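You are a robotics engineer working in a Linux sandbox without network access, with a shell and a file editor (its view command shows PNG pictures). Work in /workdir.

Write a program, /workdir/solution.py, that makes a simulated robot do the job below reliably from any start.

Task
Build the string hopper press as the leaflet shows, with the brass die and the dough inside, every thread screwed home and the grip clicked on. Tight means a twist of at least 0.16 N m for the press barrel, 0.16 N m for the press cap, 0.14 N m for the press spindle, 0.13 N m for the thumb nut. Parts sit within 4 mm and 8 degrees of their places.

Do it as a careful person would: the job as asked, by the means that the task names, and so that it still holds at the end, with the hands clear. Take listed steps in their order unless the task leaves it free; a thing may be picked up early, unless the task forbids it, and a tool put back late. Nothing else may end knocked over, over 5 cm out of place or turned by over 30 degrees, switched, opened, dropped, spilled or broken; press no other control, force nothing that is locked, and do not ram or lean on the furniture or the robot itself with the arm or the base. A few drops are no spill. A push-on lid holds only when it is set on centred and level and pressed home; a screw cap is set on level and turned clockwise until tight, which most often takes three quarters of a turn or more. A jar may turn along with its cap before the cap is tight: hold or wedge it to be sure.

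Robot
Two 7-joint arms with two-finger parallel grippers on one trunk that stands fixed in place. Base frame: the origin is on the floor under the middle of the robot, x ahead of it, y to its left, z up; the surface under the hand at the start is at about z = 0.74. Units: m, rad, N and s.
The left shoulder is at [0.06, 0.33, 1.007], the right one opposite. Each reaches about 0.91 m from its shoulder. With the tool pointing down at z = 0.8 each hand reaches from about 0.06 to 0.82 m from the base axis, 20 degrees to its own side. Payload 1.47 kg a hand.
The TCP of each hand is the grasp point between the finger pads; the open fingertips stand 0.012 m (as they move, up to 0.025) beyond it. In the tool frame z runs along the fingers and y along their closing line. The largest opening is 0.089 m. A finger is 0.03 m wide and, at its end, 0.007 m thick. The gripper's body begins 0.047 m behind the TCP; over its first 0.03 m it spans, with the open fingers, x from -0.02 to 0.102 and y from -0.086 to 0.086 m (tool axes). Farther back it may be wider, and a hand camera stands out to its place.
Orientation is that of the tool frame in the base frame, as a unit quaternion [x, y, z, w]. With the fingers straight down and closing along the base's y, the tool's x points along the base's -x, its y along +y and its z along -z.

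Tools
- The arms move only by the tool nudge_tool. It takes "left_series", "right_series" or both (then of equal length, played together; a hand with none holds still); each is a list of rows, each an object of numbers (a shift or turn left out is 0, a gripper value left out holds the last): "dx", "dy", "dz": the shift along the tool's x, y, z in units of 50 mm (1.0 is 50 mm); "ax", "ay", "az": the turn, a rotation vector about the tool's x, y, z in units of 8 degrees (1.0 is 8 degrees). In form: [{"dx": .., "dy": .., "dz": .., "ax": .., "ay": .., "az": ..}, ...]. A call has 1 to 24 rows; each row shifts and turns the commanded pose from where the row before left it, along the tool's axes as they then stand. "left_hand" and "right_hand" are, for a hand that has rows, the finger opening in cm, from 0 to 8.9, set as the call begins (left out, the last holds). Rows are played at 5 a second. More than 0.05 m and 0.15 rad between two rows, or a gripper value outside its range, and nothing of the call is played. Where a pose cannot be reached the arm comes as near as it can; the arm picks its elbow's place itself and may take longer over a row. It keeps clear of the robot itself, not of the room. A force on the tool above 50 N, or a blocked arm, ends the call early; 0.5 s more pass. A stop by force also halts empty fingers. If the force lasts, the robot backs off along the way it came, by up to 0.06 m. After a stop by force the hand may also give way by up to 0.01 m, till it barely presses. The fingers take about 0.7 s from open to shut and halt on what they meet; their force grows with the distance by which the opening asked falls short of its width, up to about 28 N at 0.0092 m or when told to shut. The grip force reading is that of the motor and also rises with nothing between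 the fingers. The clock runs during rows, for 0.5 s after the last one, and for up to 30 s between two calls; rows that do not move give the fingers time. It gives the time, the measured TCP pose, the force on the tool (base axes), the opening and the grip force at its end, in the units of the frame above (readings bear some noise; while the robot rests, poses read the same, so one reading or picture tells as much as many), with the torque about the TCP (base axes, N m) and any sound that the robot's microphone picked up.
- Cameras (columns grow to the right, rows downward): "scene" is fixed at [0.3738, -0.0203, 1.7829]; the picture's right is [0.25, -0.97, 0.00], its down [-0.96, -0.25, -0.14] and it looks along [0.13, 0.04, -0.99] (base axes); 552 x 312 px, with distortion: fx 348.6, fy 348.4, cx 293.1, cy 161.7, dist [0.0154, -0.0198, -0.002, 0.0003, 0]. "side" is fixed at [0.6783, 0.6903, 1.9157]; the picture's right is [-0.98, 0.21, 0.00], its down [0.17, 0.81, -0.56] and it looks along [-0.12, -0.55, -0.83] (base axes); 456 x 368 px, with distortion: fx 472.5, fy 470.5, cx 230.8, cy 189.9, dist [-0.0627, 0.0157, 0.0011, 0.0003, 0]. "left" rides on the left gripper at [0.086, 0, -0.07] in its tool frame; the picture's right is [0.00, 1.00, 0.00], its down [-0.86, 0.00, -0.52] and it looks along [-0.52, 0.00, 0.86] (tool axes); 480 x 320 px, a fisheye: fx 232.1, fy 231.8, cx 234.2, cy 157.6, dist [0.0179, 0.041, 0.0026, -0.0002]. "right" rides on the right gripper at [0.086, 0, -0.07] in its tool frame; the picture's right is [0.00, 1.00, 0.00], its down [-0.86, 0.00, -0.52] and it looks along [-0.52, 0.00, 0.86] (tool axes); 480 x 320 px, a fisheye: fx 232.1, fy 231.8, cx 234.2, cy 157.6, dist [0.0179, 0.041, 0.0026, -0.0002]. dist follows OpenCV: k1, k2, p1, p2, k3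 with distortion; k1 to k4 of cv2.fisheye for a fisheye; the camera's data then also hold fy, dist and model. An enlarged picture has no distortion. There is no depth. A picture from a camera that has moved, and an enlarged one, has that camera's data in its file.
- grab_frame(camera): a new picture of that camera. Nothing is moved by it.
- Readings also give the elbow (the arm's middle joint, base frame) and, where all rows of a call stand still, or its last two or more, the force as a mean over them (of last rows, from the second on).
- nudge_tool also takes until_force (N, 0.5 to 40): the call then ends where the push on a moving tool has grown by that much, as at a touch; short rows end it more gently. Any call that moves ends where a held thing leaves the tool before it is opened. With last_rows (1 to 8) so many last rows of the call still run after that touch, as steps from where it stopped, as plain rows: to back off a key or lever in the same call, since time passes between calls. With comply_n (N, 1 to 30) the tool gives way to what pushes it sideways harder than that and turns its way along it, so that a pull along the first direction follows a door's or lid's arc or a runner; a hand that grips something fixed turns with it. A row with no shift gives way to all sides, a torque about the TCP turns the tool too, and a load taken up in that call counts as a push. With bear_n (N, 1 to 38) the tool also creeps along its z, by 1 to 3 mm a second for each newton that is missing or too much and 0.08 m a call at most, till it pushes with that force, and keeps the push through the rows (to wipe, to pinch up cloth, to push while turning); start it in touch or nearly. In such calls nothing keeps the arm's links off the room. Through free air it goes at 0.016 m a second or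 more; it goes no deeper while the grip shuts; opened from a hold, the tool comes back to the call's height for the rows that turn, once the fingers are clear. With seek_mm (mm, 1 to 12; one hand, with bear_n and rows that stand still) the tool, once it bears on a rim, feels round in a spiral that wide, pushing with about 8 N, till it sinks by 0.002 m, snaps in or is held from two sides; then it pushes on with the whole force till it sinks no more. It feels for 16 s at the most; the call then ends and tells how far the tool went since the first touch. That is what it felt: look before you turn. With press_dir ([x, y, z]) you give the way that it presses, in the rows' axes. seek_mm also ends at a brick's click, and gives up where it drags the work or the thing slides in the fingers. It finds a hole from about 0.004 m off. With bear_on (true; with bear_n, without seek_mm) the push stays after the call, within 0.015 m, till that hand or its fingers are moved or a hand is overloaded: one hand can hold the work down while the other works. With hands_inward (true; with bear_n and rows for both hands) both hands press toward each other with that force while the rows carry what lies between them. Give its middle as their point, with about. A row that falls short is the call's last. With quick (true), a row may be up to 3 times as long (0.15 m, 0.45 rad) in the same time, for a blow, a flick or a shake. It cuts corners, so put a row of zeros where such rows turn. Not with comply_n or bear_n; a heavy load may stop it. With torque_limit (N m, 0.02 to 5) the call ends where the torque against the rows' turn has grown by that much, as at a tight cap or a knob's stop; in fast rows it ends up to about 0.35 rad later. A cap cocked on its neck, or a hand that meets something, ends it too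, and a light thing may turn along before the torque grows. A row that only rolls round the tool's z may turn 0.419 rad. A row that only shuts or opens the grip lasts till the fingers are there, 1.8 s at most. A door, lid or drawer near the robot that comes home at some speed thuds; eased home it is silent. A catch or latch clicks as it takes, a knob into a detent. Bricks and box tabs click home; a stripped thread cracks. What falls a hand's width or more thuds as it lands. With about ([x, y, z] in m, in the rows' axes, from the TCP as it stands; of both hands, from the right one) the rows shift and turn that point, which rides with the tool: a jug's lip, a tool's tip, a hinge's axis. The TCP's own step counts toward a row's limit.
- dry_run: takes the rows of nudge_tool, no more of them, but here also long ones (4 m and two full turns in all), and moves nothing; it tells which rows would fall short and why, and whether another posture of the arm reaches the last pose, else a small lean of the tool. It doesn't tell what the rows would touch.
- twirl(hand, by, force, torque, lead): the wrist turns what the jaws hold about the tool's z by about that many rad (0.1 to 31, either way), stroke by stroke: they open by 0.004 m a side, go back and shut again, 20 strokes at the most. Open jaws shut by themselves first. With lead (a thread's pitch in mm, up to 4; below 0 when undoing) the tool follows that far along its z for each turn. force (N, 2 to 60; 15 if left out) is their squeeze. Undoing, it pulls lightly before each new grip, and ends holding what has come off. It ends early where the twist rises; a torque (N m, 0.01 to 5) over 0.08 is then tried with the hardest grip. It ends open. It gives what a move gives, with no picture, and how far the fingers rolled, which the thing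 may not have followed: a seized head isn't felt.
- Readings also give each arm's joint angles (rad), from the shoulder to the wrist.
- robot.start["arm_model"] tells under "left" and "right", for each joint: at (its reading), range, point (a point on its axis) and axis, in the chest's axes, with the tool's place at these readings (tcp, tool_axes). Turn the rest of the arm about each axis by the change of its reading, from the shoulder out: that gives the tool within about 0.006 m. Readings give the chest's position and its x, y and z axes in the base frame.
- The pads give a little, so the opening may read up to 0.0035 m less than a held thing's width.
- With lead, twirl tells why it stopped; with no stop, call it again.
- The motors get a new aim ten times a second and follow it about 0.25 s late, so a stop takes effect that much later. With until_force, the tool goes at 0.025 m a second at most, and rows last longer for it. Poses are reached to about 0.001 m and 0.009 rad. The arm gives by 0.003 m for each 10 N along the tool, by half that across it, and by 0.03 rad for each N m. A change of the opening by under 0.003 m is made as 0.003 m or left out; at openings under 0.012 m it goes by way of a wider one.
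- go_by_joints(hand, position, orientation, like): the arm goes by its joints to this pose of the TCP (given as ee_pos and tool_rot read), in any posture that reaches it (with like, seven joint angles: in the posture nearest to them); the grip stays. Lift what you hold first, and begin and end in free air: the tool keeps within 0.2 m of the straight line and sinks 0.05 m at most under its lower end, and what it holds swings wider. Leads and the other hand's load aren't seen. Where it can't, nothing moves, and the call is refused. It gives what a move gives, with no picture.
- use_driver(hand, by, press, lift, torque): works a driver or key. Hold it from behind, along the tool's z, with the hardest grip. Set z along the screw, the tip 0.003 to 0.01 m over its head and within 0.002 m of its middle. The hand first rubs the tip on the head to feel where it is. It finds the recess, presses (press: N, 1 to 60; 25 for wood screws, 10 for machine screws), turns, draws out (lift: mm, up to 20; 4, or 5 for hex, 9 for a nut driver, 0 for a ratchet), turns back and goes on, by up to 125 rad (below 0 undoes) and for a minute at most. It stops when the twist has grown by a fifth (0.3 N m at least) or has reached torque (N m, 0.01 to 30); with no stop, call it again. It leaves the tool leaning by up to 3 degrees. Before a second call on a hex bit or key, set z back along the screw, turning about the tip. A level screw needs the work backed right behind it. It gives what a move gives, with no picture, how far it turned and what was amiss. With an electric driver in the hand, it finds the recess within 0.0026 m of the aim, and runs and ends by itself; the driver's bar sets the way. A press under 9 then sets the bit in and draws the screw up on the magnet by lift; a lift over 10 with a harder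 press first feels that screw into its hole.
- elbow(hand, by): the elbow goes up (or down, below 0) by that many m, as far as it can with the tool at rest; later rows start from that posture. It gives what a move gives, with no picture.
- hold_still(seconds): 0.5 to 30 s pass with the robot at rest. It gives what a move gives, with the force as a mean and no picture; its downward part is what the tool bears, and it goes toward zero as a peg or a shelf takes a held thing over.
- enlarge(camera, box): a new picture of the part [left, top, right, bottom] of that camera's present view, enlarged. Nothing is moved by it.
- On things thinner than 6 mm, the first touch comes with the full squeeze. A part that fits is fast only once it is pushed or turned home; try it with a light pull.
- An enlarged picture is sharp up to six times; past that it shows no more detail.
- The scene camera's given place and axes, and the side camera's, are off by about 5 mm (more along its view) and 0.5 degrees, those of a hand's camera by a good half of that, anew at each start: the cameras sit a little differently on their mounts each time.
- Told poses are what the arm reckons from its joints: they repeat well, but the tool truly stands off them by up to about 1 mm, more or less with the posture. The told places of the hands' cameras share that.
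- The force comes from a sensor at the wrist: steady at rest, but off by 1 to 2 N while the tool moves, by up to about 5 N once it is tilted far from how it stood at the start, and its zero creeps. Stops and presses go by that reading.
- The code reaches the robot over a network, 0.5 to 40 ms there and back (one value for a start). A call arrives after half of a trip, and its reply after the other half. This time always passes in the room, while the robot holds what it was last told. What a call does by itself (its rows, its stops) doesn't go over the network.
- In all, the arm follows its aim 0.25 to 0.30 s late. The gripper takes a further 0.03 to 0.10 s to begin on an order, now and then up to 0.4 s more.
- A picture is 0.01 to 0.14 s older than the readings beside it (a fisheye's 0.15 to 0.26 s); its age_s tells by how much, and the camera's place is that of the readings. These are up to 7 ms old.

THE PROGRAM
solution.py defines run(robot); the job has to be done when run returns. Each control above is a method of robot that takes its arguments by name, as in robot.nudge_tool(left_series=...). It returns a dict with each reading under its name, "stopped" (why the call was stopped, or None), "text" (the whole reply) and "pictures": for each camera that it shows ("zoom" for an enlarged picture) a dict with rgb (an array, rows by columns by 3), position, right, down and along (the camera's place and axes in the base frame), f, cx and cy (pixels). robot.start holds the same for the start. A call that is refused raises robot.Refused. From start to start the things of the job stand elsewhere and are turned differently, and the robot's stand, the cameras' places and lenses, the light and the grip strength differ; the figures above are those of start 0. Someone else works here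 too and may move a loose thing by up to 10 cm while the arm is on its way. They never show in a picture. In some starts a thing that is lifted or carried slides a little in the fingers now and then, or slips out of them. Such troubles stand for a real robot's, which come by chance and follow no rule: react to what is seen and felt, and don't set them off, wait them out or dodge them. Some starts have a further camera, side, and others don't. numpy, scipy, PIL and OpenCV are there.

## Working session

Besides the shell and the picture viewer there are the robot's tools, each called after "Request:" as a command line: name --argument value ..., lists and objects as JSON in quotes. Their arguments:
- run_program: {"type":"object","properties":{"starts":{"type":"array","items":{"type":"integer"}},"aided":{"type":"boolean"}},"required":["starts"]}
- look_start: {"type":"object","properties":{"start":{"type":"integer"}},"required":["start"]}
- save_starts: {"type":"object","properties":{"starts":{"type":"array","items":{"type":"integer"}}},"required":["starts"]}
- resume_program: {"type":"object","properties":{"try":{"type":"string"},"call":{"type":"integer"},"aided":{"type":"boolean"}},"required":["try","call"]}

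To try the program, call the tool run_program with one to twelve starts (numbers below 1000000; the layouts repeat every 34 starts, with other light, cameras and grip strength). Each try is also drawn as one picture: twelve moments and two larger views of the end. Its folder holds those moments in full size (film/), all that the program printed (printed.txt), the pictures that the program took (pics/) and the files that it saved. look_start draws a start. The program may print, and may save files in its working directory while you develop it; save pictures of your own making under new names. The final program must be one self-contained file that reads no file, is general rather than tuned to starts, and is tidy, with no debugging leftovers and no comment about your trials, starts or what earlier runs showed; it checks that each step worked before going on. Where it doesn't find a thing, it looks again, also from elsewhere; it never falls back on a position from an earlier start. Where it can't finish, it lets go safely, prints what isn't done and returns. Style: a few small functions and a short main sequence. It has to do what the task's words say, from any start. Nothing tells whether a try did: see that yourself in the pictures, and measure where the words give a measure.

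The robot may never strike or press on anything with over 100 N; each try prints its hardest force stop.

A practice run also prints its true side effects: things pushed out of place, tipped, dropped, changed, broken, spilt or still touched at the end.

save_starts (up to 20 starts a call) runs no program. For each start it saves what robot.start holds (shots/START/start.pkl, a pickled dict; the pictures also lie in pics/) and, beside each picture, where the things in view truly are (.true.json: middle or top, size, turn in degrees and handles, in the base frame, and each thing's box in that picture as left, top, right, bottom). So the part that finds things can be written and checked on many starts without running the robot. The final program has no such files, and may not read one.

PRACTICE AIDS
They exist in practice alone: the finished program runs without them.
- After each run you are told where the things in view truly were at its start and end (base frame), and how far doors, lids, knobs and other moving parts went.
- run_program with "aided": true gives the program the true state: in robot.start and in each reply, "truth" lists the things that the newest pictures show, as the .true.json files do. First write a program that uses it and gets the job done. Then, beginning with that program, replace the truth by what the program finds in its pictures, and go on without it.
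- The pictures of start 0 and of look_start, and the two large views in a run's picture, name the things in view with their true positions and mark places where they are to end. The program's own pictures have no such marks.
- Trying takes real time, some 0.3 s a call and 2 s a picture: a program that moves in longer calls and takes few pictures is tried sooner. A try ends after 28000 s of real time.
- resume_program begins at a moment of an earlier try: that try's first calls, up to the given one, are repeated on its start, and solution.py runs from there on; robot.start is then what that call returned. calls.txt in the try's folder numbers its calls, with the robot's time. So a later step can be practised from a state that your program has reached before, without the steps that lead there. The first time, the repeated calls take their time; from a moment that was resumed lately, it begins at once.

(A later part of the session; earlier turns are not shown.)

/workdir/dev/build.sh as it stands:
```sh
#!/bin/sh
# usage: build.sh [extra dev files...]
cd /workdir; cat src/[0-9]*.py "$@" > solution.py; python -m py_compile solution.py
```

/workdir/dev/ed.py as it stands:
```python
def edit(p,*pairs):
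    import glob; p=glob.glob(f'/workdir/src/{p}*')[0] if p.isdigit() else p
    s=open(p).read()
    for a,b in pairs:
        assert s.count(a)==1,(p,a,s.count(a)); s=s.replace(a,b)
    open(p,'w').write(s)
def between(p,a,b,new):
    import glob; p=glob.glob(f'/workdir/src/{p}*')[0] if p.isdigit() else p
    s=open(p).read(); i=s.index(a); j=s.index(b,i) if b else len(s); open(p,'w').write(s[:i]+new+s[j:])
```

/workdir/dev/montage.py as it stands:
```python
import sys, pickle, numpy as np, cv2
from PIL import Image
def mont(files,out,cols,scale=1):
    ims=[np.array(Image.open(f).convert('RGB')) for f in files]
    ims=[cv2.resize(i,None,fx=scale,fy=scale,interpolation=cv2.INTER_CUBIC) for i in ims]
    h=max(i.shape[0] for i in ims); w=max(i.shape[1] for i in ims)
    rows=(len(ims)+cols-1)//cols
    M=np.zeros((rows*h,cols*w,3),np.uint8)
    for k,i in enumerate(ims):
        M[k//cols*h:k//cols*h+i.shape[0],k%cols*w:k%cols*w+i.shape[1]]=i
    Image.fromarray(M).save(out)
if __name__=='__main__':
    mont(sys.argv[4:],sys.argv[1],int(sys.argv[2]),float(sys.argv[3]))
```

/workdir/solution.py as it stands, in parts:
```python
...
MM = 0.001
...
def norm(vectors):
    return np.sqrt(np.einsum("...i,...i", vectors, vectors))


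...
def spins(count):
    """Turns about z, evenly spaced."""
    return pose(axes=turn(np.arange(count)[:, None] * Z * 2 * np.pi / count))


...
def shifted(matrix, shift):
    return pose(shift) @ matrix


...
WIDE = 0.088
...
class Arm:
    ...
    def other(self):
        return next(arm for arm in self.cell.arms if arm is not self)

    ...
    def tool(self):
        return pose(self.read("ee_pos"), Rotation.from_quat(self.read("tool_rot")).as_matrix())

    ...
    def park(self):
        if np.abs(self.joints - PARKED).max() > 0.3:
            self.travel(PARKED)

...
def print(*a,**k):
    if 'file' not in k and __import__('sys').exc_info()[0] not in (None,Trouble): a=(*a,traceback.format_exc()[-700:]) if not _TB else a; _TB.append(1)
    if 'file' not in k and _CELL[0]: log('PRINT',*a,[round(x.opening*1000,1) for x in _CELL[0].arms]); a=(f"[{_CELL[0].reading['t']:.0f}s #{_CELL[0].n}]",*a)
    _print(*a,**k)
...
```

View /workdir/runs/063_start119/film.png

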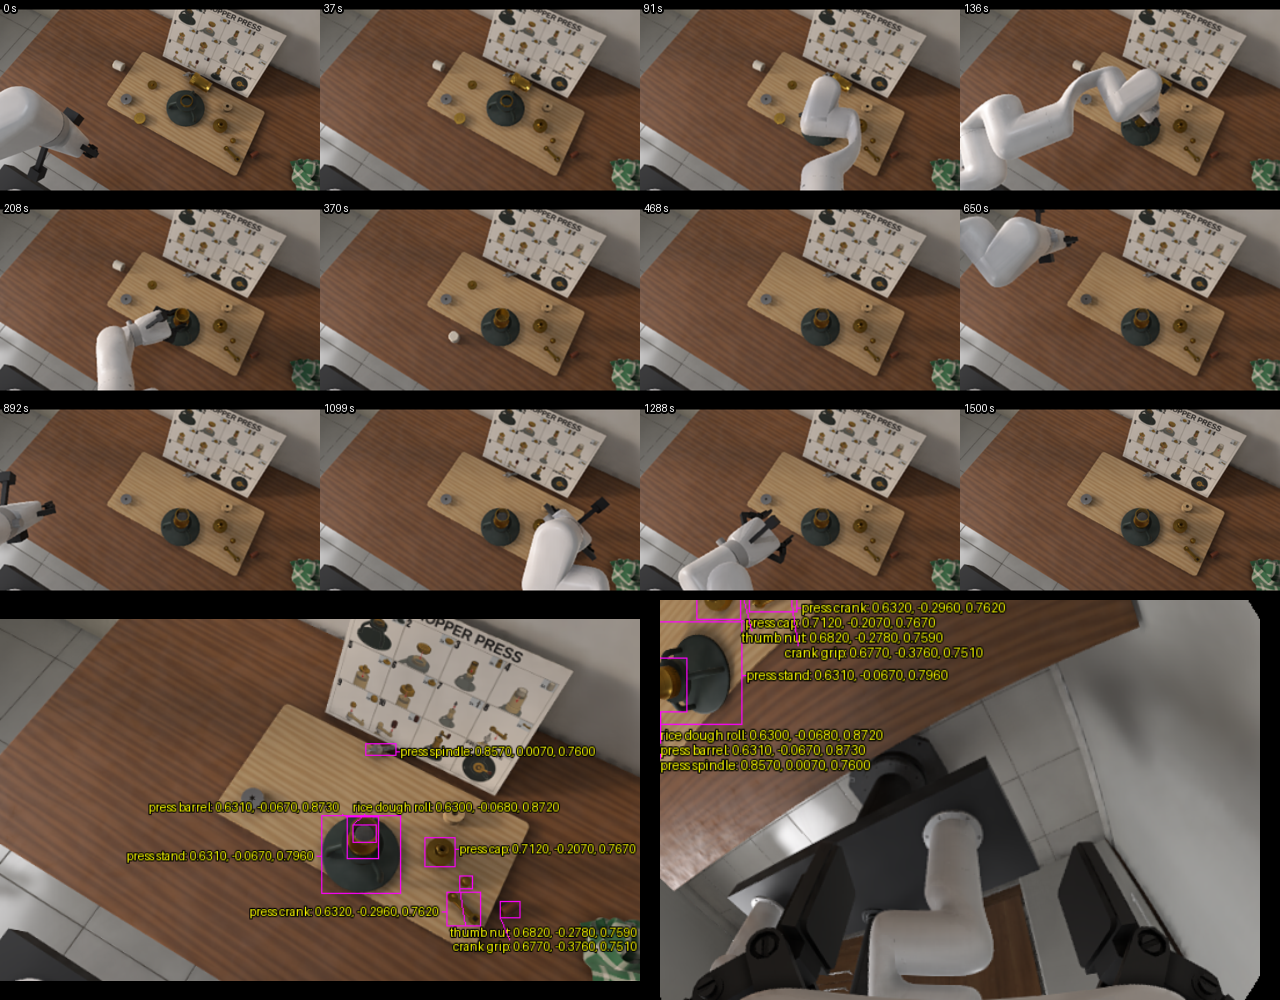

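```bash
cd /workdir; python3 - <<'E'
import sys; sys.path.insert(0,'dev')
from ed import edit
edit('50',('''    """The arm and the hold, turned about the part's axis, with which the part is best reached from above."""
    grips, opening = spins(24) @ grip, min(width + 0.012, WIDE)
    for arm in sorted(cell.arms, key=lambda arm: norm(arm.tool[:3, 3] - cell.places[part][:3, 3])):
        arm.other.park()
        tools = cell.places[part] @ grips
''','''    """The arm and the hold, turned about the part's axis, with which the part is best reached from above.
    Where the fingers have no room, the hold is a little higher."""
    arms = sorted(cell.arms, key=lambda arm: norm(arm.tool[:3, 3] - cell.places[part][:3, 3]))
    opening = min(width + 0.012, WIDE)
    for lift, arm in itertools.product((0, 2 * MM, 4 * MM), arms):
        arm.other.park()
        grips = spins(24) @ shifted(grip, lift * Z)
        tools = cell.places[part] @ grips
'''))
E
sh dev/build.sh; wc -l solution.py; awk 'length>120' solution.py | wc -l; grep -n -E "truth|pickle|open\(|log\(|UNDO|TODO" solution.py; python3 -m pyflakes solution.py 2>&1 | head; diff dev/final_v1.py solution.py; cp solution.py dev/final_v2.py
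```

```text
1647 solution.py
0
359:    red, green, blue = cv2.split(np.log(cv2.GaussianBlur(np.float32(rgb), (0, 0), 0.8) + 6))
python3.13: No module named pyflakes
1333a1334,1336
> FIRM_TWIST = 0.26  # N m
> 
> 
1488,1490c1491,1495
<     """The arm and the hold, turned about the part's axis, with which the part is best reached from above."""
<     grips, opening = spins(24) @ grip, min(width + 0.012, WIDE)
<     for arm in sorted(cell.arms, key=lambda arm: norm(arm.tool[:3, 3] - cell.places[part][:3, 3])):
---
>     """The arm and the hold, turned about the part's axis, with which the part is best reached from above.
>     Where the fingers have no room, the hold is a little higher."""
>     arms = sorted(cell.arms, key=lambda arm: norm(arm.tool[:3, 3] - cell.places[part][:3, 3]))
>     opening = min(width + 0.012, WIDE)
>     for lift, arm in itertools.product((0, 2 * MM, 4 * MM), arms):
1491a1497
>         grips = spins(24) @ shifted(grip, lift * Z)
1500c1506,1507
<     """Turns the part till it is tight. Gives the arm that did so."""
---
>     """Turns the part till it is tight. The thumb nut, whose twist passes through every thread, then gets
>     a last firm turn, in which the fingers may slip. Gives the arm that did so."""
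1509a1517,1518
>     if part is NUT:
>         cell.call("twirl", hand=arm.name, by=1.5, force=20, torque=FIRM_TWIST, lead=part.pitch)
1594c1603
<     """Tries the thumb nut once more: its twist passes through every thread of the press."""
---
>     """Tries every thread once more, by way of the thumb nut."""
```

Request:
run_program --starts '[126,127,128,129,130,131,132]'

```text
start 126: the program ran to its end; ended at 1233 s after 494 calls; force stops 0; side effects: none; picture: runs/064_start126/film.png
truly, at the start (base frame, m): press stand middle [0.601, 0.0, 0.796], turned 95.0 degrees; brass die middle [0.523, 0.138, 0.757], turned 90.0 degrees; rice dough roll middle [0.743, 0.255, 0.772], turned -71.0 degrees; press piston middle [0.599, 0.221, 0.76], turned -37.0 degrees; press crank middle [0.511, -0.187, 0.762], turned 126.0 degrees; press barrel middle [0.698, 0.143, 0.792], turned 90.0 degrees; press cap middle [0.71, -0.199, 0.767], turned 60.0 degrees; press spindle middle [0.736, -0.063, 0.762], turned -11.0 degrees; thumb nut middle [0.524, -0.275, 0.759], turned 65.0 degrees; crank grip middle [0.699, -0.328, 0.751], turned 135.0 degrees; steel star die middle [0.523, 0.238, 0.757], turned 90.0 degrees; beech board middle [0.613, 0.003, 0.757], turned -90.0 degrees
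truly, at the end (base frame, m): press stand middle [0.592, -0.004, 0.796], turned 95.0 degrees; brass die middle [0.592, -0.005, 0.843], turned 89.0 degrees; rice dough roll middle [0.59, -0.004, 0.872], turned -98.0 degrees; press piston middle [0.591, -0.005, 0.904], turned -28.0 degrees; press crank middle [0.582, 0.022, 0.979], turned 110.0 degrees; press barrel middle [0.592, -0.004, 0.873], turned 70.0 degrees; press cap middle [0.592, -0.004, 0.92], turned 79.0 degrees; press spindle middle [0.592, -0.004, 0.953], turned 111.0 degrees; thumb nut middle [0.592, -0.004, 0.988], turned 97.0 degrees; crank grip middle [0.572, 0.05, 0.992], turned -80.0 degrees
Trouble: the barrel is not where it was
Trouble: stopped (right hand): the held thing left the tool; the commanded pose is now the measured one

start 127: the program ran to its end; ended at 1169 s after 469 calls; force stops 0; side effects: none; picture: runs/064_start127/film.png
truly, at the start (base frame, m): press stand middle [0.663, -0.047, 0.796], turned -90.0 degrees; brass die middle [0.628, 0.084, 0.757], turned -10.0 degrees; rice dough roll middle [0.754, 0.231, 0.772], turned 176.0 degrees; press piston middle [0.79, -0.079, 0.76], turned -92.0 degrees; press crank middle [0.668, -0.36, 0.756], turned -1.0 degrees; press barrel middle [0.748, 0.093, 0.792], turned 90.0 degrees; press cap middle [0.653, -0.187, 0.767], turned 90.0 degrees; press spindle middle [0.794, -0.021, 0.761], turned 9.0 degrees; thumb nut middle [0.772, -0.33, 0.759], turned -113.0 degrees; crank grip middle [0.521, -0.206, 0.761], turned 8.0 degrees; steel star die middle [0.573, 0.188, 0.757], turned 90.0 degrees; beech board middle [0.663, -0.047, 0.757], turned -90.0 degrees
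truly, at the end (base frame, m): press stand middle [0.611, -0.04, 0.796], turned -91.0 degrees; brass die middle [0.611, -0.039, 0.843], turned -24.0 degrees; rice dough roll middle [0.61, -0.039, 0.872], turned 138.0 degrees; press piston middle [0.612, -0.039, 0.904], turned -129.0 degrees; press crank middle [0.586, -0.027, 0.979], turned 152.0 degrees; press barrel middle [0.611, -0.04, 0.873], turned 98.0 degrees; press cap middle [0.611, -0.04, 0.92], turned 101.0 degrees; press spindle middle [0.611, -0.04, 0.953], turned -117.0 degrees; thumb nut middle [0.611, -0.04, 0.988], turned -95.0 degrees; crank grip middle [0.56, -0.013, 0.992], turned 115.0 degrees

start 128: the program ran to its end; ended at 1240 s after 492 calls; force stops 0; side effects: none; picture: runs/064_start128/film.png
truly, at the start (base frame, m): press stand middle [0.612, 0.025, 0.796], turned -90.0 degrees; brass die middle [0.481, 0.191, 0.757], turned 24.0 degrees; rice dough roll middle [0.61, 0.264, 0.772], turned 32.0 degrees; press piston middle [0.727, 0.061, 0.76], turned -180.0 degrees; press crank middle [0.603, -0.317, 0.752], turned -110.0 degrees; press barrel middle [0.684, 0.181, 0.777], turned 54.0 degrees; press cap middle [0.602, -0.115, 0.767], turned 90.0 degrees; press spindle middle [0.691, -0.161, 0.762], turned -37.0 degrees; thumb nut middle [0.553, -0.273, 0.759], turned 96.0 degrees; crank grip middle [0.536, -0.145, 0.761], turned -128.0 degrees; steel star die middle [0.522, 0.26, 0.757], turned 90.0 degrees; beech board middle [0.612, 0.025, 0.757], turned -90.0 degrees
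truly, at the end (base frame, m): press stand middle [0.596, 0.021, 0.796], turned -87.0 degrees; brass die middle [0.596, 0.02, 0.843], turned -16.0 degrees; rice dough roll middle [0.597, 0.021, 0.872], turned 24.0 degrees; press piston middle [0.596, 0.021, 0.904], turned -159.0 degrees; press crank middle [0.568, 0.024, 0.979], turned 172.0 degrees; press barrel middle [0.596, 0.021, 0.873], turned -140.0 degrees; press cap middle [0.596, 0.021, 0.92], turned 102.0 degrees; press spindle middle [0.596, 0.021, 0.953], turned -97.0 degrees; thumb nut middle [0.596, 0.021, 0.988], turned 142.0 degrees; crank grip middle [0.539, 0.028, 0.992], turned -102.0 degrees

start 129: the program ran to its end; ended at 1233 s after 507 calls; force stops 0; side effects: none; picture: runs/064_start129/film.png
truly, at the start (base frame, m): press stand middle [0.613, 0.003, 0.796], turned -90.0 degrees; brass die middle [0.506, 0.17, 0.757], turned 104.0 degrees; rice dough roll middle [0.689, 0.292, 0.772], turned -145.0 degrees; press piston middle [0.608, 0.143, 0.76], turned 90.0 degrees; press crank middle [0.599, -0.233, 0.762], turned -42.0 degrees; press barrel middle [0.736, 0.15, 0.777], turned 170.0 degrees; press cap middle [0.603, -0.137, 0.767], turned 90.0 degrees; press spindle middle [0.742, -0.039, 0.762], turned 176.0 degrees; thumb nut middle [0.699, -0.334, 0.749], turned -31.0 degrees; crank grip middle [0.735, -0.217, 0.761], turned 96.0 degrees; steel star die middle [0.523, 0.238, 0.757], turned 90.0 degrees; beech board middle [0.613, 0.003, 0.757], turned -90.0 degrees; green napkin middle [0.588, -0.563, 0.763], its own corners [[0.603, -0.567, 0.741], [0.621, -0.46, 0.741], [0.556, -0.495, 0.754], [0.571, -0.683, 0.741]], 23% lying open
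truly, at the end (base frame, m): press stand middle [0.594, -0.004, 0.796], turned -90.0 degrees; brass die middle [0.594, -0.004, 0.843], turned 124.0 degrees; rice dough roll middle [0.595, -0.005, 0.872], turned -180.0 degrees; press piston middle [0.593, -0.005, 0.904], turned 77.0 degrees; press crank middle [0.571, 0.012, 0.979], turned 144.0 degrees; press barrel middle [0.594, -0.004, 0.873], turned 106.0 degrees; press cap middle [0.594, -0.004, 0.92], turned 81.0 degrees; press spindle middle [0.594, -0.004, 0.953], turned 55.0 degrees; thumb nut middle [0.594, -0.004, 0.988], turned -32.0 degrees; crank grip middle [0.547, 0.029, 0.992], turned 128.0 degrees
Trouble: the crank is not where it was

start 130: the program ran to its end; ended at 1203 s after 475 calls; force stops 0; side effects: none; picture: runs/064_start130/film.png
truly, at the start (base frame, m): press stand middle [0.663, -0.047, 0.796], turned -90.0 degrees; brass die middle [0.551, 0.084, 0.757], turned -100.0 degrees; rice dough roll middle [0.717, 0.303, 0.76], turned 6.0 degrees; press piston middle [0.746, 0.118, 0.76], turned 155.0 degrees; press crank middle [0.524, -0.181, 0.762], turned 68.0 degrees; press barrel middle [0.652, 0.167, 0.777], turned 87.0 degrees; press cap middle [0.693, -0.21, 0.767], turned -144.0 degrees; press spindle middle [0.787, 0.028, 0.762], turned -133.0 degrees; thumb nut middle [0.669, -0.319, 0.759], turned 108.0 degrees; crank grip middle [0.565, -0.285, 0.761], turned -37.0 degrees; steel star die middle [0.573, 0.188, 0.757], turned 90.0 degrees; beech board middle [0.663, -0.047, 0.757], turned -90.0 degrees
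truly, at the end (base frame, m): press stand middle [0.611, -0.042, 0.796], turned -86.0 degrees; brass die middle [0.611, -0.042, 0.843], turned -88.0 degrees; rice dough roll middle [0.612, -0.041, 0.872], turned 6.0 degrees; press piston middle [0.611, -0.042, 0.904], turned 145.0 degrees; press crank middle [0.605, -0.014, 0.979], turned 103.0 degrees; press barrel middle [0.611, -0.042, 0.873], turned -160.0 degrees; press cap middle [0.611, -0.042, 0.92], turned -141.0 degrees; press spindle middle [0.611, -0.042, 0.953], turned 104.0 degrees; thumb nut middle [0.611, -0.042, 0.988], turned 135.0 degrees; crank grip middle [0.598, 0.015, 0.992], turned -96.0 degrees

start 131: the program ran to its end; ended at 1184 s after 483 calls; force stops 0; side effects: none; picture: runs/064_start131/film.png
truly, at the start (base frame, m): press stand middle [0.663, 0.053, 0.796], turned -90.0 degrees; brass die middle [0.573, 0.188, 0.757], turned 90.0 degrees; rice dough roll middle [0.749, 0.28, 0.772], turned -17.0 degrees; press piston middle [0.787, 0.079, 0.76], turned 83.0 degrees; press crank middle [0.598, -0.266, 0.752], turned 18.0 degrees; press barrel middle [0.778, 0.187, 0.777], turned -136.0 degrees; press cap middle [0.64, -0.119, 0.767], turned -169.0 degrees; press spindle middle [0.804, 0.026, 0.761], turned 1.0 degrees; thumb nut middle [0.519, -0.112, 0.759], turned 113.0 degrees; crank grip middle [0.746, -0.209, 0.761], turned -27.0 degrees; steel star die middle [0.573, 0.288, 0.757], turned 90.0 degrees
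truly, at the end (base frame, m): press stand middle [0.598, 0.006, 0.796], turned -90.0 degrees; brass die middle [0.598, 0.006, 0.843], turned 58.0 degrees; rice dough roll middle [0.599, 0.004, 0.872], turned -30.0 degrees; press piston middle [0.599, 0.006, 0.904], turned 112.0 degrees; press crank middle [0.575, 0.021, 0.979], turned 145.0 degrees; press barrel middle [0.598, 0.006, 0.873], turned 70.0 degrees; press cap middle [0.598, 0.006, 0.92], turned 176.0 degrees; press spindle middle [0.598, 0.006, 0.952], turned -124.0 degrees; thumb nut middle [0.598, 0.006, 0.988], turned 92.0 degrees; crank grip middle [0.551, 0.038, 0.992], turned 135.0 degrees

start 132: the program ran to its end; ended at 1199 s after 485 calls; force stops 0; side effects: none; picture: runs/064_start132/film.png
truly, at the start (base frame, m): press stand middle [0.643, 0.035, 0.796], turned -180.0 degrees; brass die middle [0.479, 0.196, 0.757], turned 51.0 degrees; rice dough roll middle [0.728, 0.303, 0.772], turned 144.0 degrees; press piston middle [0.607, 0.179, 0.76], turned 90.0 degrees; press crank middle [0.551, -0.293, 0.752], turned -177.0 degrees; press barrel middle [0.725, 0.188, 0.777], turned 63.0 degrees; press cap middle [0.615, -0.108, 0.767], turned 110.0 degrees; press spindle middle [0.728, -0.138, 0.762], turned 11.0 degrees; thumb nut middle [0.451, -0.127, 0.754], turned -39.0 degrees; crank grip middle [0.622, -0.197, 0.761], turned 122.0 degrees; steel star die middle [0.522, 0.275, 0.757], turned 90.0 degrees; beech board middle [0.612, 0.039, 0.757], turned -90.0 degrees
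truly, at the end (base frame, m): press stand middle [0.593, 0.011, 0.796], turned -180.0 degrees; brass die middle [0.593, 0.012, 0.843], turned 21.0 degrees; rice dough roll middle [0.593, 0.013, 0.872], turned 100.0 degrees; press piston middle [0.593, 0.01, 0.904], turned 77.0 degrees; press crank middle [0.567, 0.001, 0.979], turned -160.0 degrees; press barrel middle [0.593, 0.011, 0.873], turned -103.0 degrees; press cap middle [0.593, 0.011, 0.92], turned 116.0 degrees; press spindle middle [0.593, 0.011, 0.953], turned -69.0 degrees; thumb nut middle [0.593, 0.011, 0.988], turned -149.0 degrees; crank grip middle [0.539, -0.009, 0.992], turned 122.0 degrees
```

```bash
cd /workdir; cmp solution.py dev/final_v2.py && echo same; ls runs | tail -8; for s in 126 127 128 129 130 131 132; do echo $s $(cat runs/064_start$s/printed.txt | cut -c1-120); done
```

```text
same
063_start125
064_start126
064_start127
064_start128
064_start129
064_start130
064_start131
064_start132
126 Trouble: the barrel is not where it was Trouble: stopped (right hand): the held thing left the tool; the commanded pose is now the measured one
127
128
129 Trouble: the crank is not where it was
130
131
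132
```

View /workdir/runs/064_start126/film.png

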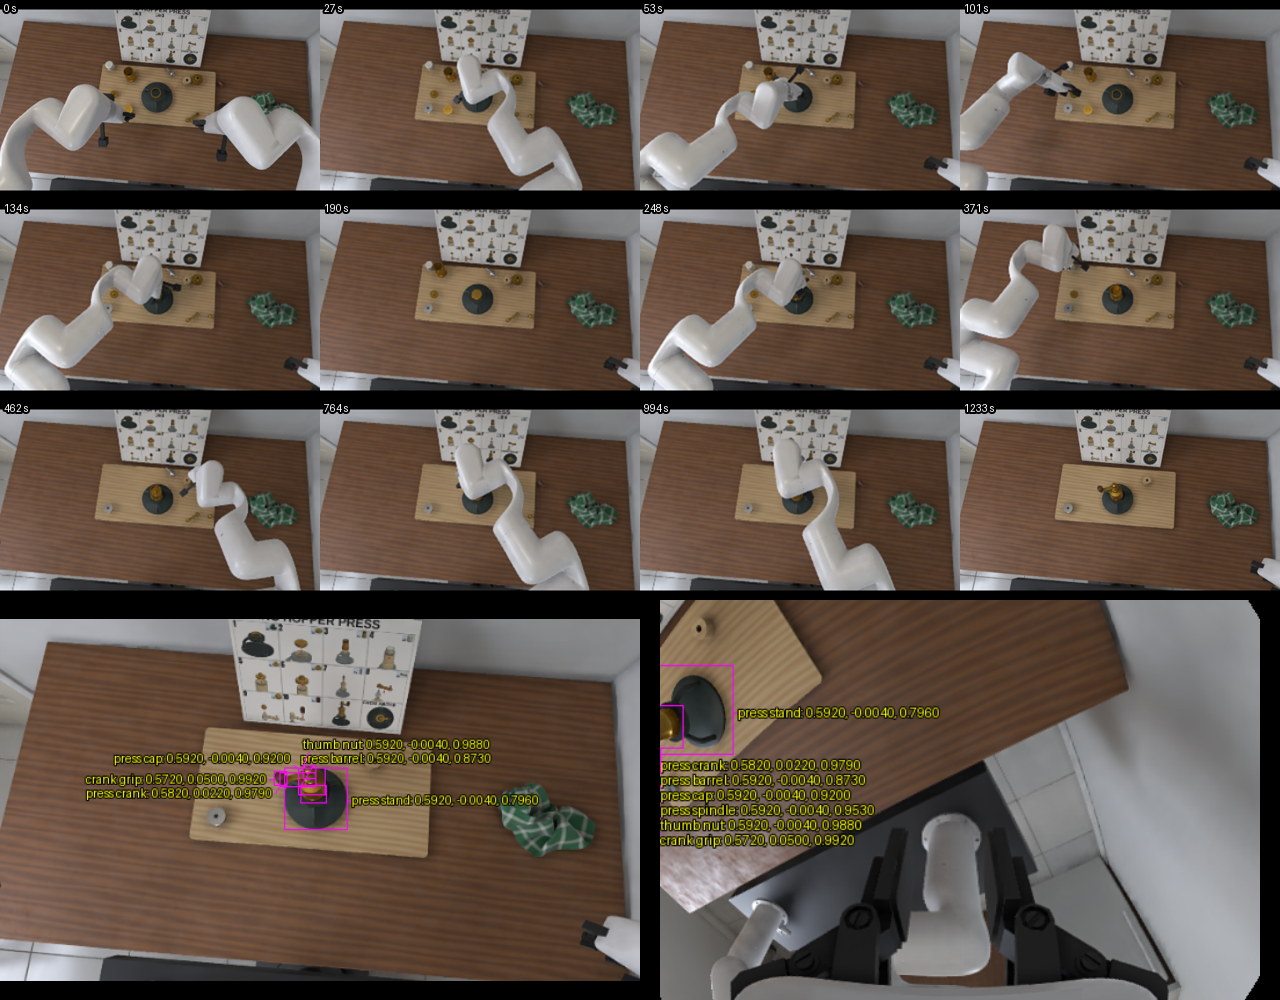

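Request:
run_program --starts '[133,134,135,136,137,138,139]'

```text
start 133: the program ran to its end; ended at 1413 s after 620 calls; force stops 0; side effects: none; picture: runs/065_start133/film.png
truly, at the start (base frame, m): press stand middle [0.656, 0.012, 0.796], turned -91.0 degrees; brass die middle [0.496, 0.157, 0.753], turned 58.0 degrees; rice dough roll middle [0.711, 0.31, 0.772], turned 173.0 degrees; press piston middle [0.711, 0.222, 0.76], turned -128.0 degrees; press crank middle [0.723, -0.303, 0.758], turned -27.0 degrees; press barrel middle [0.743, 0.151, 0.792], turned 89.0 degrees; press cap middle [0.647, -0.153, 0.767], turned 136.0 degrees; press spindle middle [0.742, -0.1, 0.762], turned 19.0 degrees; thumb nut middle [0.633, -0.321, 0.749], turned 37.0 degrees; crank grip middle [0.514, -0.196, 0.761], turned 2.0 degrees
truly, at the end (base frame, m): press stand middle [0.605, -0.021, 0.796], turned -93.0 degrees; brass die middle [0.605, -0.022, 0.843], turned 113.0 degrees; rice dough roll middle [0.606, -0.022, 0.872], turned 138.0 degrees; press piston middle [0.606, -0.022, 0.904], turned -151.0 degrees; press crank middle [0.591, 0.003, 0.979], turned 119.0 degrees; press barrel middle [0.605, -0.021, 0.873], turned 70.0 degrees; press cap middle [0.605, -0.021, 0.92], turned 119.0 degrees; press spindle middle [0.605, -0.021, 0.953], turned -59.0 degrees; thumb nut middle [0.605, -0.021, 0.988], turned -29.0 degrees; crank grip middle [0.576, 0.029, 0.992], turned 177.0 degrees

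start 134: the program ran to its end; ended at 1252 s after 496 calls; force stops 0; side effects: none; picture: runs/065_start134/film.png
truly, at the start (base frame, m): press stand middle [0.663, 0.053, 0.796], turned -90.0 degrees; brass die middle [0.639, 0.35, 0.757], turned 180.0 degrees; rice dough roll middle [0.71, 0.332, 0.772], turned -81.0 degrees; press piston middle [0.788, 0.117, 0.76], turned -150.0 degrees; press crank middle [0.5, -0.122, 0.76], turned 3.0 degrees; press barrel middle [0.659, 0.183, 0.777], turned -132.0 degrees; press cap middle [0.659, -0.081, 0.767], turned -164.0 degrees; press spindle middle [0.797, -0.097, 0.762], turned -31.0 degrees; thumb nut middle [0.664, -0.264, 0.749], turned 151.0 degrees; crank grip middle [0.623, -0.147, 0.761], turned 151.0 degrees; green napkin middle [0.638, -0.513, 0.763], its own corners [[0.653, -0.517, 0.741], [0.671, -0.41, 0.741], [0.606, -0.445, 0.754], [0.621, -0.633, 0.741]], 23% lying open; steel star die middle [0.573, 0.288, 0.757], turned 90.0 degrees; beech board middle [0.663, 0.053, 0.757], turned -90.0 degrees
truly, at the end (base frame, m): press stand middle [0.585, 0.016, 0.796], turned -90.0 degrees; brass die middle [0.586, 0.017, 0.843], turned 130.0 degrees; rice dough roll middle [0.585, 0.015, 0.872], turned -115.0 degrees; press piston middle [0.585, 0.016, 0.904], turned -147.0 degrees; press crank middle [0.567, 0.038, 0.979], turned 128.0 degrees; press barrel middle [0.585, 0.016, 0.873], turned 62.0 degrees; press cap middle [0.585, 0.017, 0.92], turned 169.0 degrees; press spindle middle [0.585, 0.017, 0.953], turned -51.0 degrees; thumb nut middle [0.585, 0.017, 0.988], turned 143.0 degrees; crank grip middle [0.549, 0.061, 0.992], turned 124.0 degrees
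Trouble: stopped in row 5 (right hand): the held thing left the tool; the commanded pose is now the measured one

start 135: the program ran to its end; ended at 1182 s after 466 calls; force stops 0; side effects: none; picture: runs/065_start135/film.png
truly, at the start (base frame, m): press stand middle [0.614, -0.063, 0.796], turned -178.0 degrees; brass die middle [0.488, 0.116, 0.757], turned -123.0 degrees; rice dough roll middle [0.632, 0.305, 0.76], turned 178.0 degrees; press piston middle [0.624, 0.161, 0.76], turned -157.0 degrees; press crank middle [0.727, -0.268, 0.762], turned 173.0 degrees; press barrel middle [0.728, 0.095, 0.777], turned -92.0 degrees; press cap middle [0.597, -0.22, 0.767], turned 154.0 degrees; press spindle middle [0.733, -0.038, 0.762], turned 125.0 degrees; thumb nut middle [0.595, -0.327, 0.759], turned 151.0 degrees; crank grip middle [0.678, -0.371, 0.751], turned -71.0 degrees; steel star die middle [0.528, 0.191, 0.757], turned 89.0 degrees; beech board middle [0.616, -0.044, 0.757], turned -91.0 degrees; green napkin middle [0.588, -0.614, 0.763], its own corners [[0.603, -0.617, 0.741], [0.621, -0.51, 0.741], [0.556, -0.545, 0.754], [0.571, -0.733, 0.741]], 23% lying open
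truly, at the end (base frame, m): press stand middle [0.615, -0.064, 0.796], turned -178.0 degrees; brass die middle [0.614, -0.063, 0.843], turned 177.0 degrees; rice dough roll middle [0.614, -0.064, 0.872], turned 153.0 degrees; press piston middle [0.615, -0.063, 0.904], turned 129.0 degrees; press crank middle [0.604, -0.037, 0.979], turned 110.0 degrees; press barrel middle [0.615, -0.064, 0.873], turned 53.0 degrees; press cap middle [0.615, -0.064, 0.92], turned 160.0 degrees; press spindle middle [0.615, -0.064, 0.953], turned 111.0 degrees; thumb nut middle [0.615, -0.064, 0.988], turned 105.0 degrees; crank grip middle [0.594, -0.01, 0.992], turned -56.0 degrees

start 136: the program ran to its end; ended at 1134 s after 469 calls; force stops 0; side effects: none; picture: runs/065_start136/film.png
truly, at the start (base frame, m): press stand middle [0.606, 0.022, 0.796], turned -90.0 degrees; brass die middle [0.503, 0.175, 0.757], turned -94.0 degrees; rice dough roll middle [0.602, 0.266, 0.772], turned -152.0 degrees; press piston middle [0.6, 0.162, 0.76], turned 90.0 degrees; press crank middle [0.482, -0.166, 0.762], turned 147.0 degrees; press barrel middle [0.713, 0.184, 0.777], turned -131.0 degrees; press cap middle [0.602, -0.153, 0.767], turned 40.0 degrees; press spindle middle [0.724, -0.165, 0.762], turned -84.0 degrees; thumb nut middle [0.744, -0.244, 0.759], turned 27.0 degrees; crank grip middle [0.545, -0.258, 0.761], turned -31.0 degrees; steel star die middle [0.514, 0.256, 0.757], turned 90.0 degrees; beech board middle [0.606, 0.022, 0.757], turned -90.0 degrees
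truly, at the end (base frame, m): press stand middle [0.592, 0.012, 0.796], turned -88.0 degrees; brass die middle [0.592, 0.012, 0.843], turned -81.0 degrees; rice dough roll middle [0.593, 0.013, 0.872], turned 169.0 degrees; press piston middle [0.591, 0.012, 0.904], turned 80.0 degrees; press crank middle [0.565, 0.003, 0.979], turned -162.0 degrees; press barrel middle [0.592, 0.012, 0.873], turned 71.0 degrees; press cap middle [0.592, 0.012, 0.92], turned 37.0 degrees; press spindle middle [0.592, 0.012, 0.953], turned -71.0 degrees; thumb nut middle [0.592, 0.012, 0.988], turned 5.0 degrees; crank grip middle [0.537, -0.007, 0.992], turned -56.0 degrees
Trouble: the dough is not where it was

start 137: the program ran to its end; ended at 1192 s after 461 calls; force stops 0; side effects: none; picture: runs/065_start137/film.png
truly, at the start (base frame, m): press stand middle [0.609, 0.005, 0.796], turned -91.0 degrees; brass die middle [0.592, 0.315, 0.754], turned -172.0 degrees; rice dough roll middle [0.722, 0.271, 0.772], turned -128.0 degrees; press piston middle [0.62, 0.165, 0.76], turned 161.0 degrees; press crank middle [0.465, -0.138, 0.762], turned -167.0 degrees; press barrel middle [0.71, 0.184, 0.777], turned -115.0 degrees; press cap middle [0.598, -0.135, 0.767], turned 89.0 degrees; press spindle middle [0.723, -0.208, 0.762], turned -23.0 degrees; thumb nut middle [0.591, -0.22, 0.759], turned -161.0 degrees; crank grip middle [0.544, -0.198, 0.761], turned -93.0 degrees; steel star die middle [0.522, 0.241, 0.757], turned 89.0 degrees; beech board middle [0.609, 0.005, 0.757], turned -91.0 degrees
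truly, at the end (base frame, m): press stand middle [0.594, 0.005, 0.796], turned -90.0 degrees; brass die middle [0.594, 0.005, 0.843], turned 118.0 degrees; rice dough roll middle [0.593, 0.003, 0.872], turned -173.0 degrees; press piston middle [0.594, 0.006, 0.904], turned 159.0 degrees; press crank middle [0.57, 0.02, 0.979], turned 148.0 degrees; press barrel middle [0.594, 0.005, 0.873], turned 45.0 degrees; press cap middle [0.594, 0.005, 0.92], turned 101.0 degrees; press spindle middle [0.594, 0.005, 0.953], turned -116.0 degrees; thumb nut middle [0.594, 0.005, 0.988], turned -163.0 degrees; crank grip middle [0.545, 0.036, 0.992], turned -98.0 degrees

start 138: the program ran to its end; ended at 1133 s after 461 calls; force stops 0; side effects: none; picture: runs/065_start138/film.png
truly, at the start (base frame, m): press stand middle [0.655, -0.011, 0.796], turned -90.0 degrees; brass die middle [0.579, 0.123, 0.757], turned 98.0 degrees; rice dough roll middle [0.67, 0.287, 0.772], turned -155.0 degrees; press piston middle [0.641, 0.155, 0.76], turned -98.0 degrees; press crank middle [0.558, -0.226, 0.762], turned 32.0 degrees; press barrel middle [0.726, 0.144, 0.777], turned 64.0 degrees; press cap middle [0.645, -0.151, 0.767], turned 90.0 degrees; press spindle middle [0.788, 0.113, 0.762], turned -63.0 degrees; thumb nut middle [0.625, -0.278, 0.759], turned 170.0 degrees; crank grip middle [0.74, -0.344, 0.751], turned -21.0 degrees; steel star die middle [0.566, 0.224, 0.757], turned 90.0 degrees; beech board middle [0.655, -0.011, 0.757], turned -90.0 degrees
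truly, at the end (base frame, m): press stand middle [0.608, -0.027, 0.796], turned -90.0 degrees; brass die middle [0.608, -0.027, 0.843], turned 97.0 degrees; rice dough roll middle [0.607, -0.026, 0.872], turned 155.0 degrees; press piston middle [0.607, -0.027, 0.904], turned -88.0 degrees; press crank middle [0.585, -0.01, 0.979], turned 143.0 degrees; press barrel middle [0.608, -0.027, 0.873], turned -143.0 degrees; press cap middle [0.608, -0.027, 0.92], turned 84.0 degrees; press spindle middle [0.608, -0.027, 0.953], turned -126.0 degrees; thumb nut middle [0.608, -0.027, 0.988], turned -154.0 degrees; crank grip middle [0.562, 0.008, 0.992], turned -112.0 degrees

start 139: the program ran to its end; ended at 1157 s after 459 calls; force stops 0; side effects: none; picture: runs/065_start139/film.png
truly, at the start (base frame, m): press stand middle [0.66, 0.011, 0.796], turned 93.0 degrees; brass die middle [0.492, 0.155, 0.757], turned -168.0 degrees; rice dough roll middle [0.678, 0.265, 0.772], turned 102.0 degrees; press piston middle [0.613, 0.138, 0.76], turned 89.0 degrees; press crank middle [0.5, -0.176, 0.762], turned 150.0 degrees; press barrel middle [0.703, 0.137, 0.792], turned 89.0 degrees; press cap middle [0.594, -0.155, 0.767], turned 43.0 degrees; press spindle middle [0.674, -0.199, 0.762], turned 96.0 degrees; thumb nut middle [0.598, -0.248, 0.759], turned -142.0 degrees; crank grip middle [0.553, -0.283, 0.761], turned 147.0 degrees; steel star die middle [0.529, 0.235, 0.757], turned 89.0 degrees; beech board middle [0.616, -0.002, 0.757], turned -91.0 degrees
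truly, at the end (base frame, m): press stand middle [0.6, -0.015, 0.796], turned 94.0 degrees; brass die middle [0.6, -0.015, 0.843], turned -156.0 degrees; rice dough roll middle [0.599, -0.014, 0.872], turned 75.0 degrees; press piston middle [0.601, -0.015, 0.904], turned 90.0 degrees; press crank middle [0.575, -0.003, 0.979], turned 155.0 degrees; press barrel middle [0.6, -0.015, 0.873], turned 69.0 degrees; press cap middle [0.6, -0.015, 0.92], turned 76.0 degrees; press spindle middle [0.6, -0.015, 0.953], turned 66.0 degrees; thumb nut middle [0.6, -0.015, 0.988], turned -176.0 degrees; crank grip middle [0.548, 0.009, 0.992], turned 138.0 degrees
```

```bash
cd /workdir; cmp solution.py dev/final_v2.py && echo same; ls runs/065_start133; ls runs/065_start133/pics | tail -4; grep -il thud runs/06[45]_start*/*.txt; F=""; for d in runs/064_start* runs/065_start*; do f=$(ls $d/pics/*zoom*.png 2>/dev/null | tail -2 | head -1); F="$F $f"; done; echo $F | wc -w; export OMP_NUM_THREADS=1; timeout 100 python3 dev/montage.py dev/m.png 5 0.5 $F; python3 -c "
from PIL import Image; print(Image.open('dev/m.png').size)"
```

```text
same
calls.txt
film
film.png
pics
printed.txt
solution.py
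662_zoom.json
662_zoom.png
666_zoom.json
666_zoom.png
14
(1200, 720)
```

View /workdir/runs/065_start133/film.png

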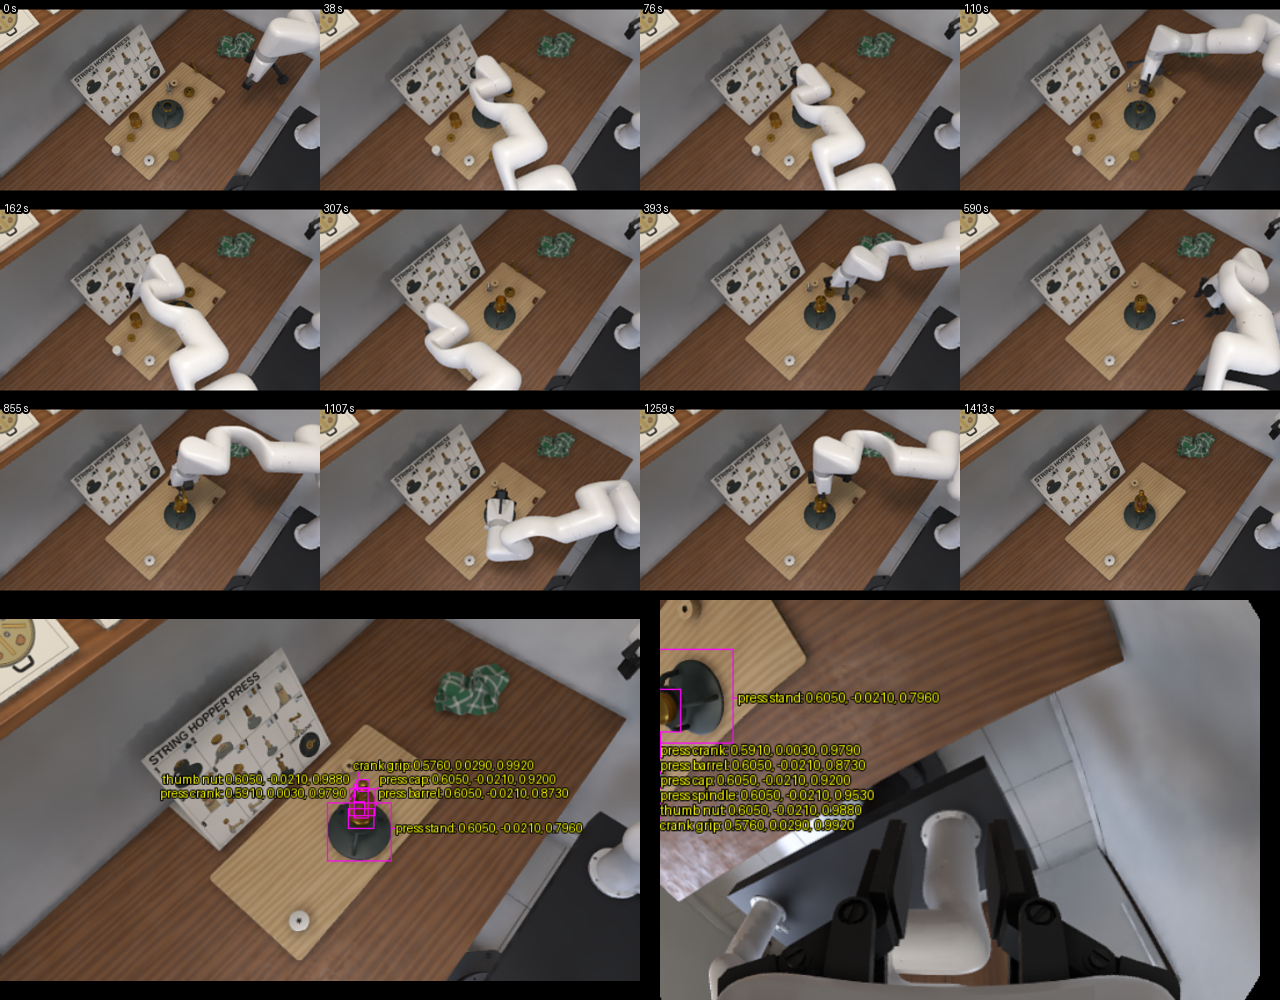

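View /workdir/dev/m.png

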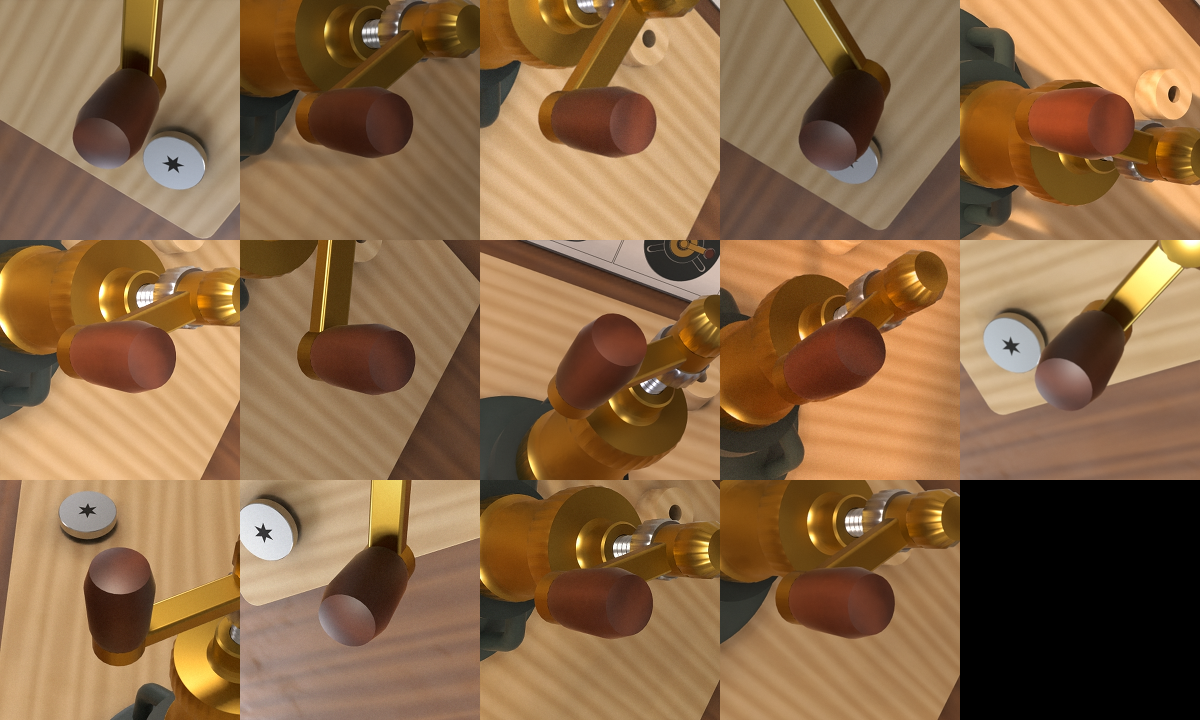

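```bash
cd /workdir; for d in runs/064_start* runs/065_start*; do cmp -s $d/solution.py solution.py && echo -n "same " || echo -n "DIFF "; done; echo; grep -n "#" solution.py | grep -v "# ----" | cut -c1-150; grep -h "UNDO" runs/06[23]_start*/printed.txt | cut -c1-160; awk '$2>540 && $2<640' runs/065_start133/calls.txt | awk '{printf "%s:%s:%s ",$1,$2,substr($4,1,5)}'
```

```text
same same same same same same same same same same same same same same 
313:PIN = 58  # the crank's pin, from its hub
547:SURE = {"brass": 0.55, "pale": 0.36, "red": 0.42, "iron": 0.6}  # how well an outline has to be borne out
1334:FIRM_TWIST = 0.26  # N m
1456:        if part is not DOUGH and arm.opening > 9 * MM:  # else it is squeezed out of shape, or hidden by the fingers
UNDO held 0.2 grip 27.9 [-102.0, -41.0, 51.0, -9.0] -> [-102.0, -40.0, 51.0, -8.0]
UNDO held 0.2 grip 27.3 [42.0, 71.0, 89.0, -155.0] -> [43.0, 71.0, 89.0, -154.0]
UNDO held 0 grip 28.4 [41.0, 106.0, -57.0, -19.0] -> [41.0, 106.0, -57.0, -18.0]
UNDO held 0.2 grip 27.6 [48.0, 99.0, -90.0, -12.0] -> [49.0, 99.0, -89.0, -11.0]
UNDO held 0.23 grip 27.7 [47.0, -90.0, 61.0, 108.0] -> [47.0, -90.0, 67.0, 115.0]
273:540.1:nudge 274:540.1:enlar 275:550.7:go_by 276:558.0:nudge 277:559.3:go_by 278:560.9:go_by 279:562.7:go_by 280:564.3:go_by 281:565.9:nudge 282:565.9:enlar 283:566.6:nudge 284:568.8:nudge 285:569.9:nudge 286:571.4:nudge 287:573.6:go_by 288:576.0:go_by 289:577.3:nudge 290:578.6:nudge 291:579.8:nudge 292:582.5:nudge 293:583.5:go_by 294:585.7:go_by 295:587.0:nudge 296:587.0:enlar 297:589.8:go_by 298:590.9:go_by 299:591.6:nudge 300:591.6:enlar 301:595.7:go_by 302:597.4:go_by 303:600.7:nudge 304:602.7:go_by 305:603.6:go_by 306:604.3:nudge 307:604.3:enlar 308:605.1:nudge 309:607.4:nudge 310:608.7:nudge 311:610.3:nudge 312:611.4:go_by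 313:614.4:go_by 314:615.1:nudge 315:615.1:enlar 316:616.0:enlar 317:618.0:nudge 318:619.0:nudge 319:619.7:nudge 320:622.0:nudge 
```

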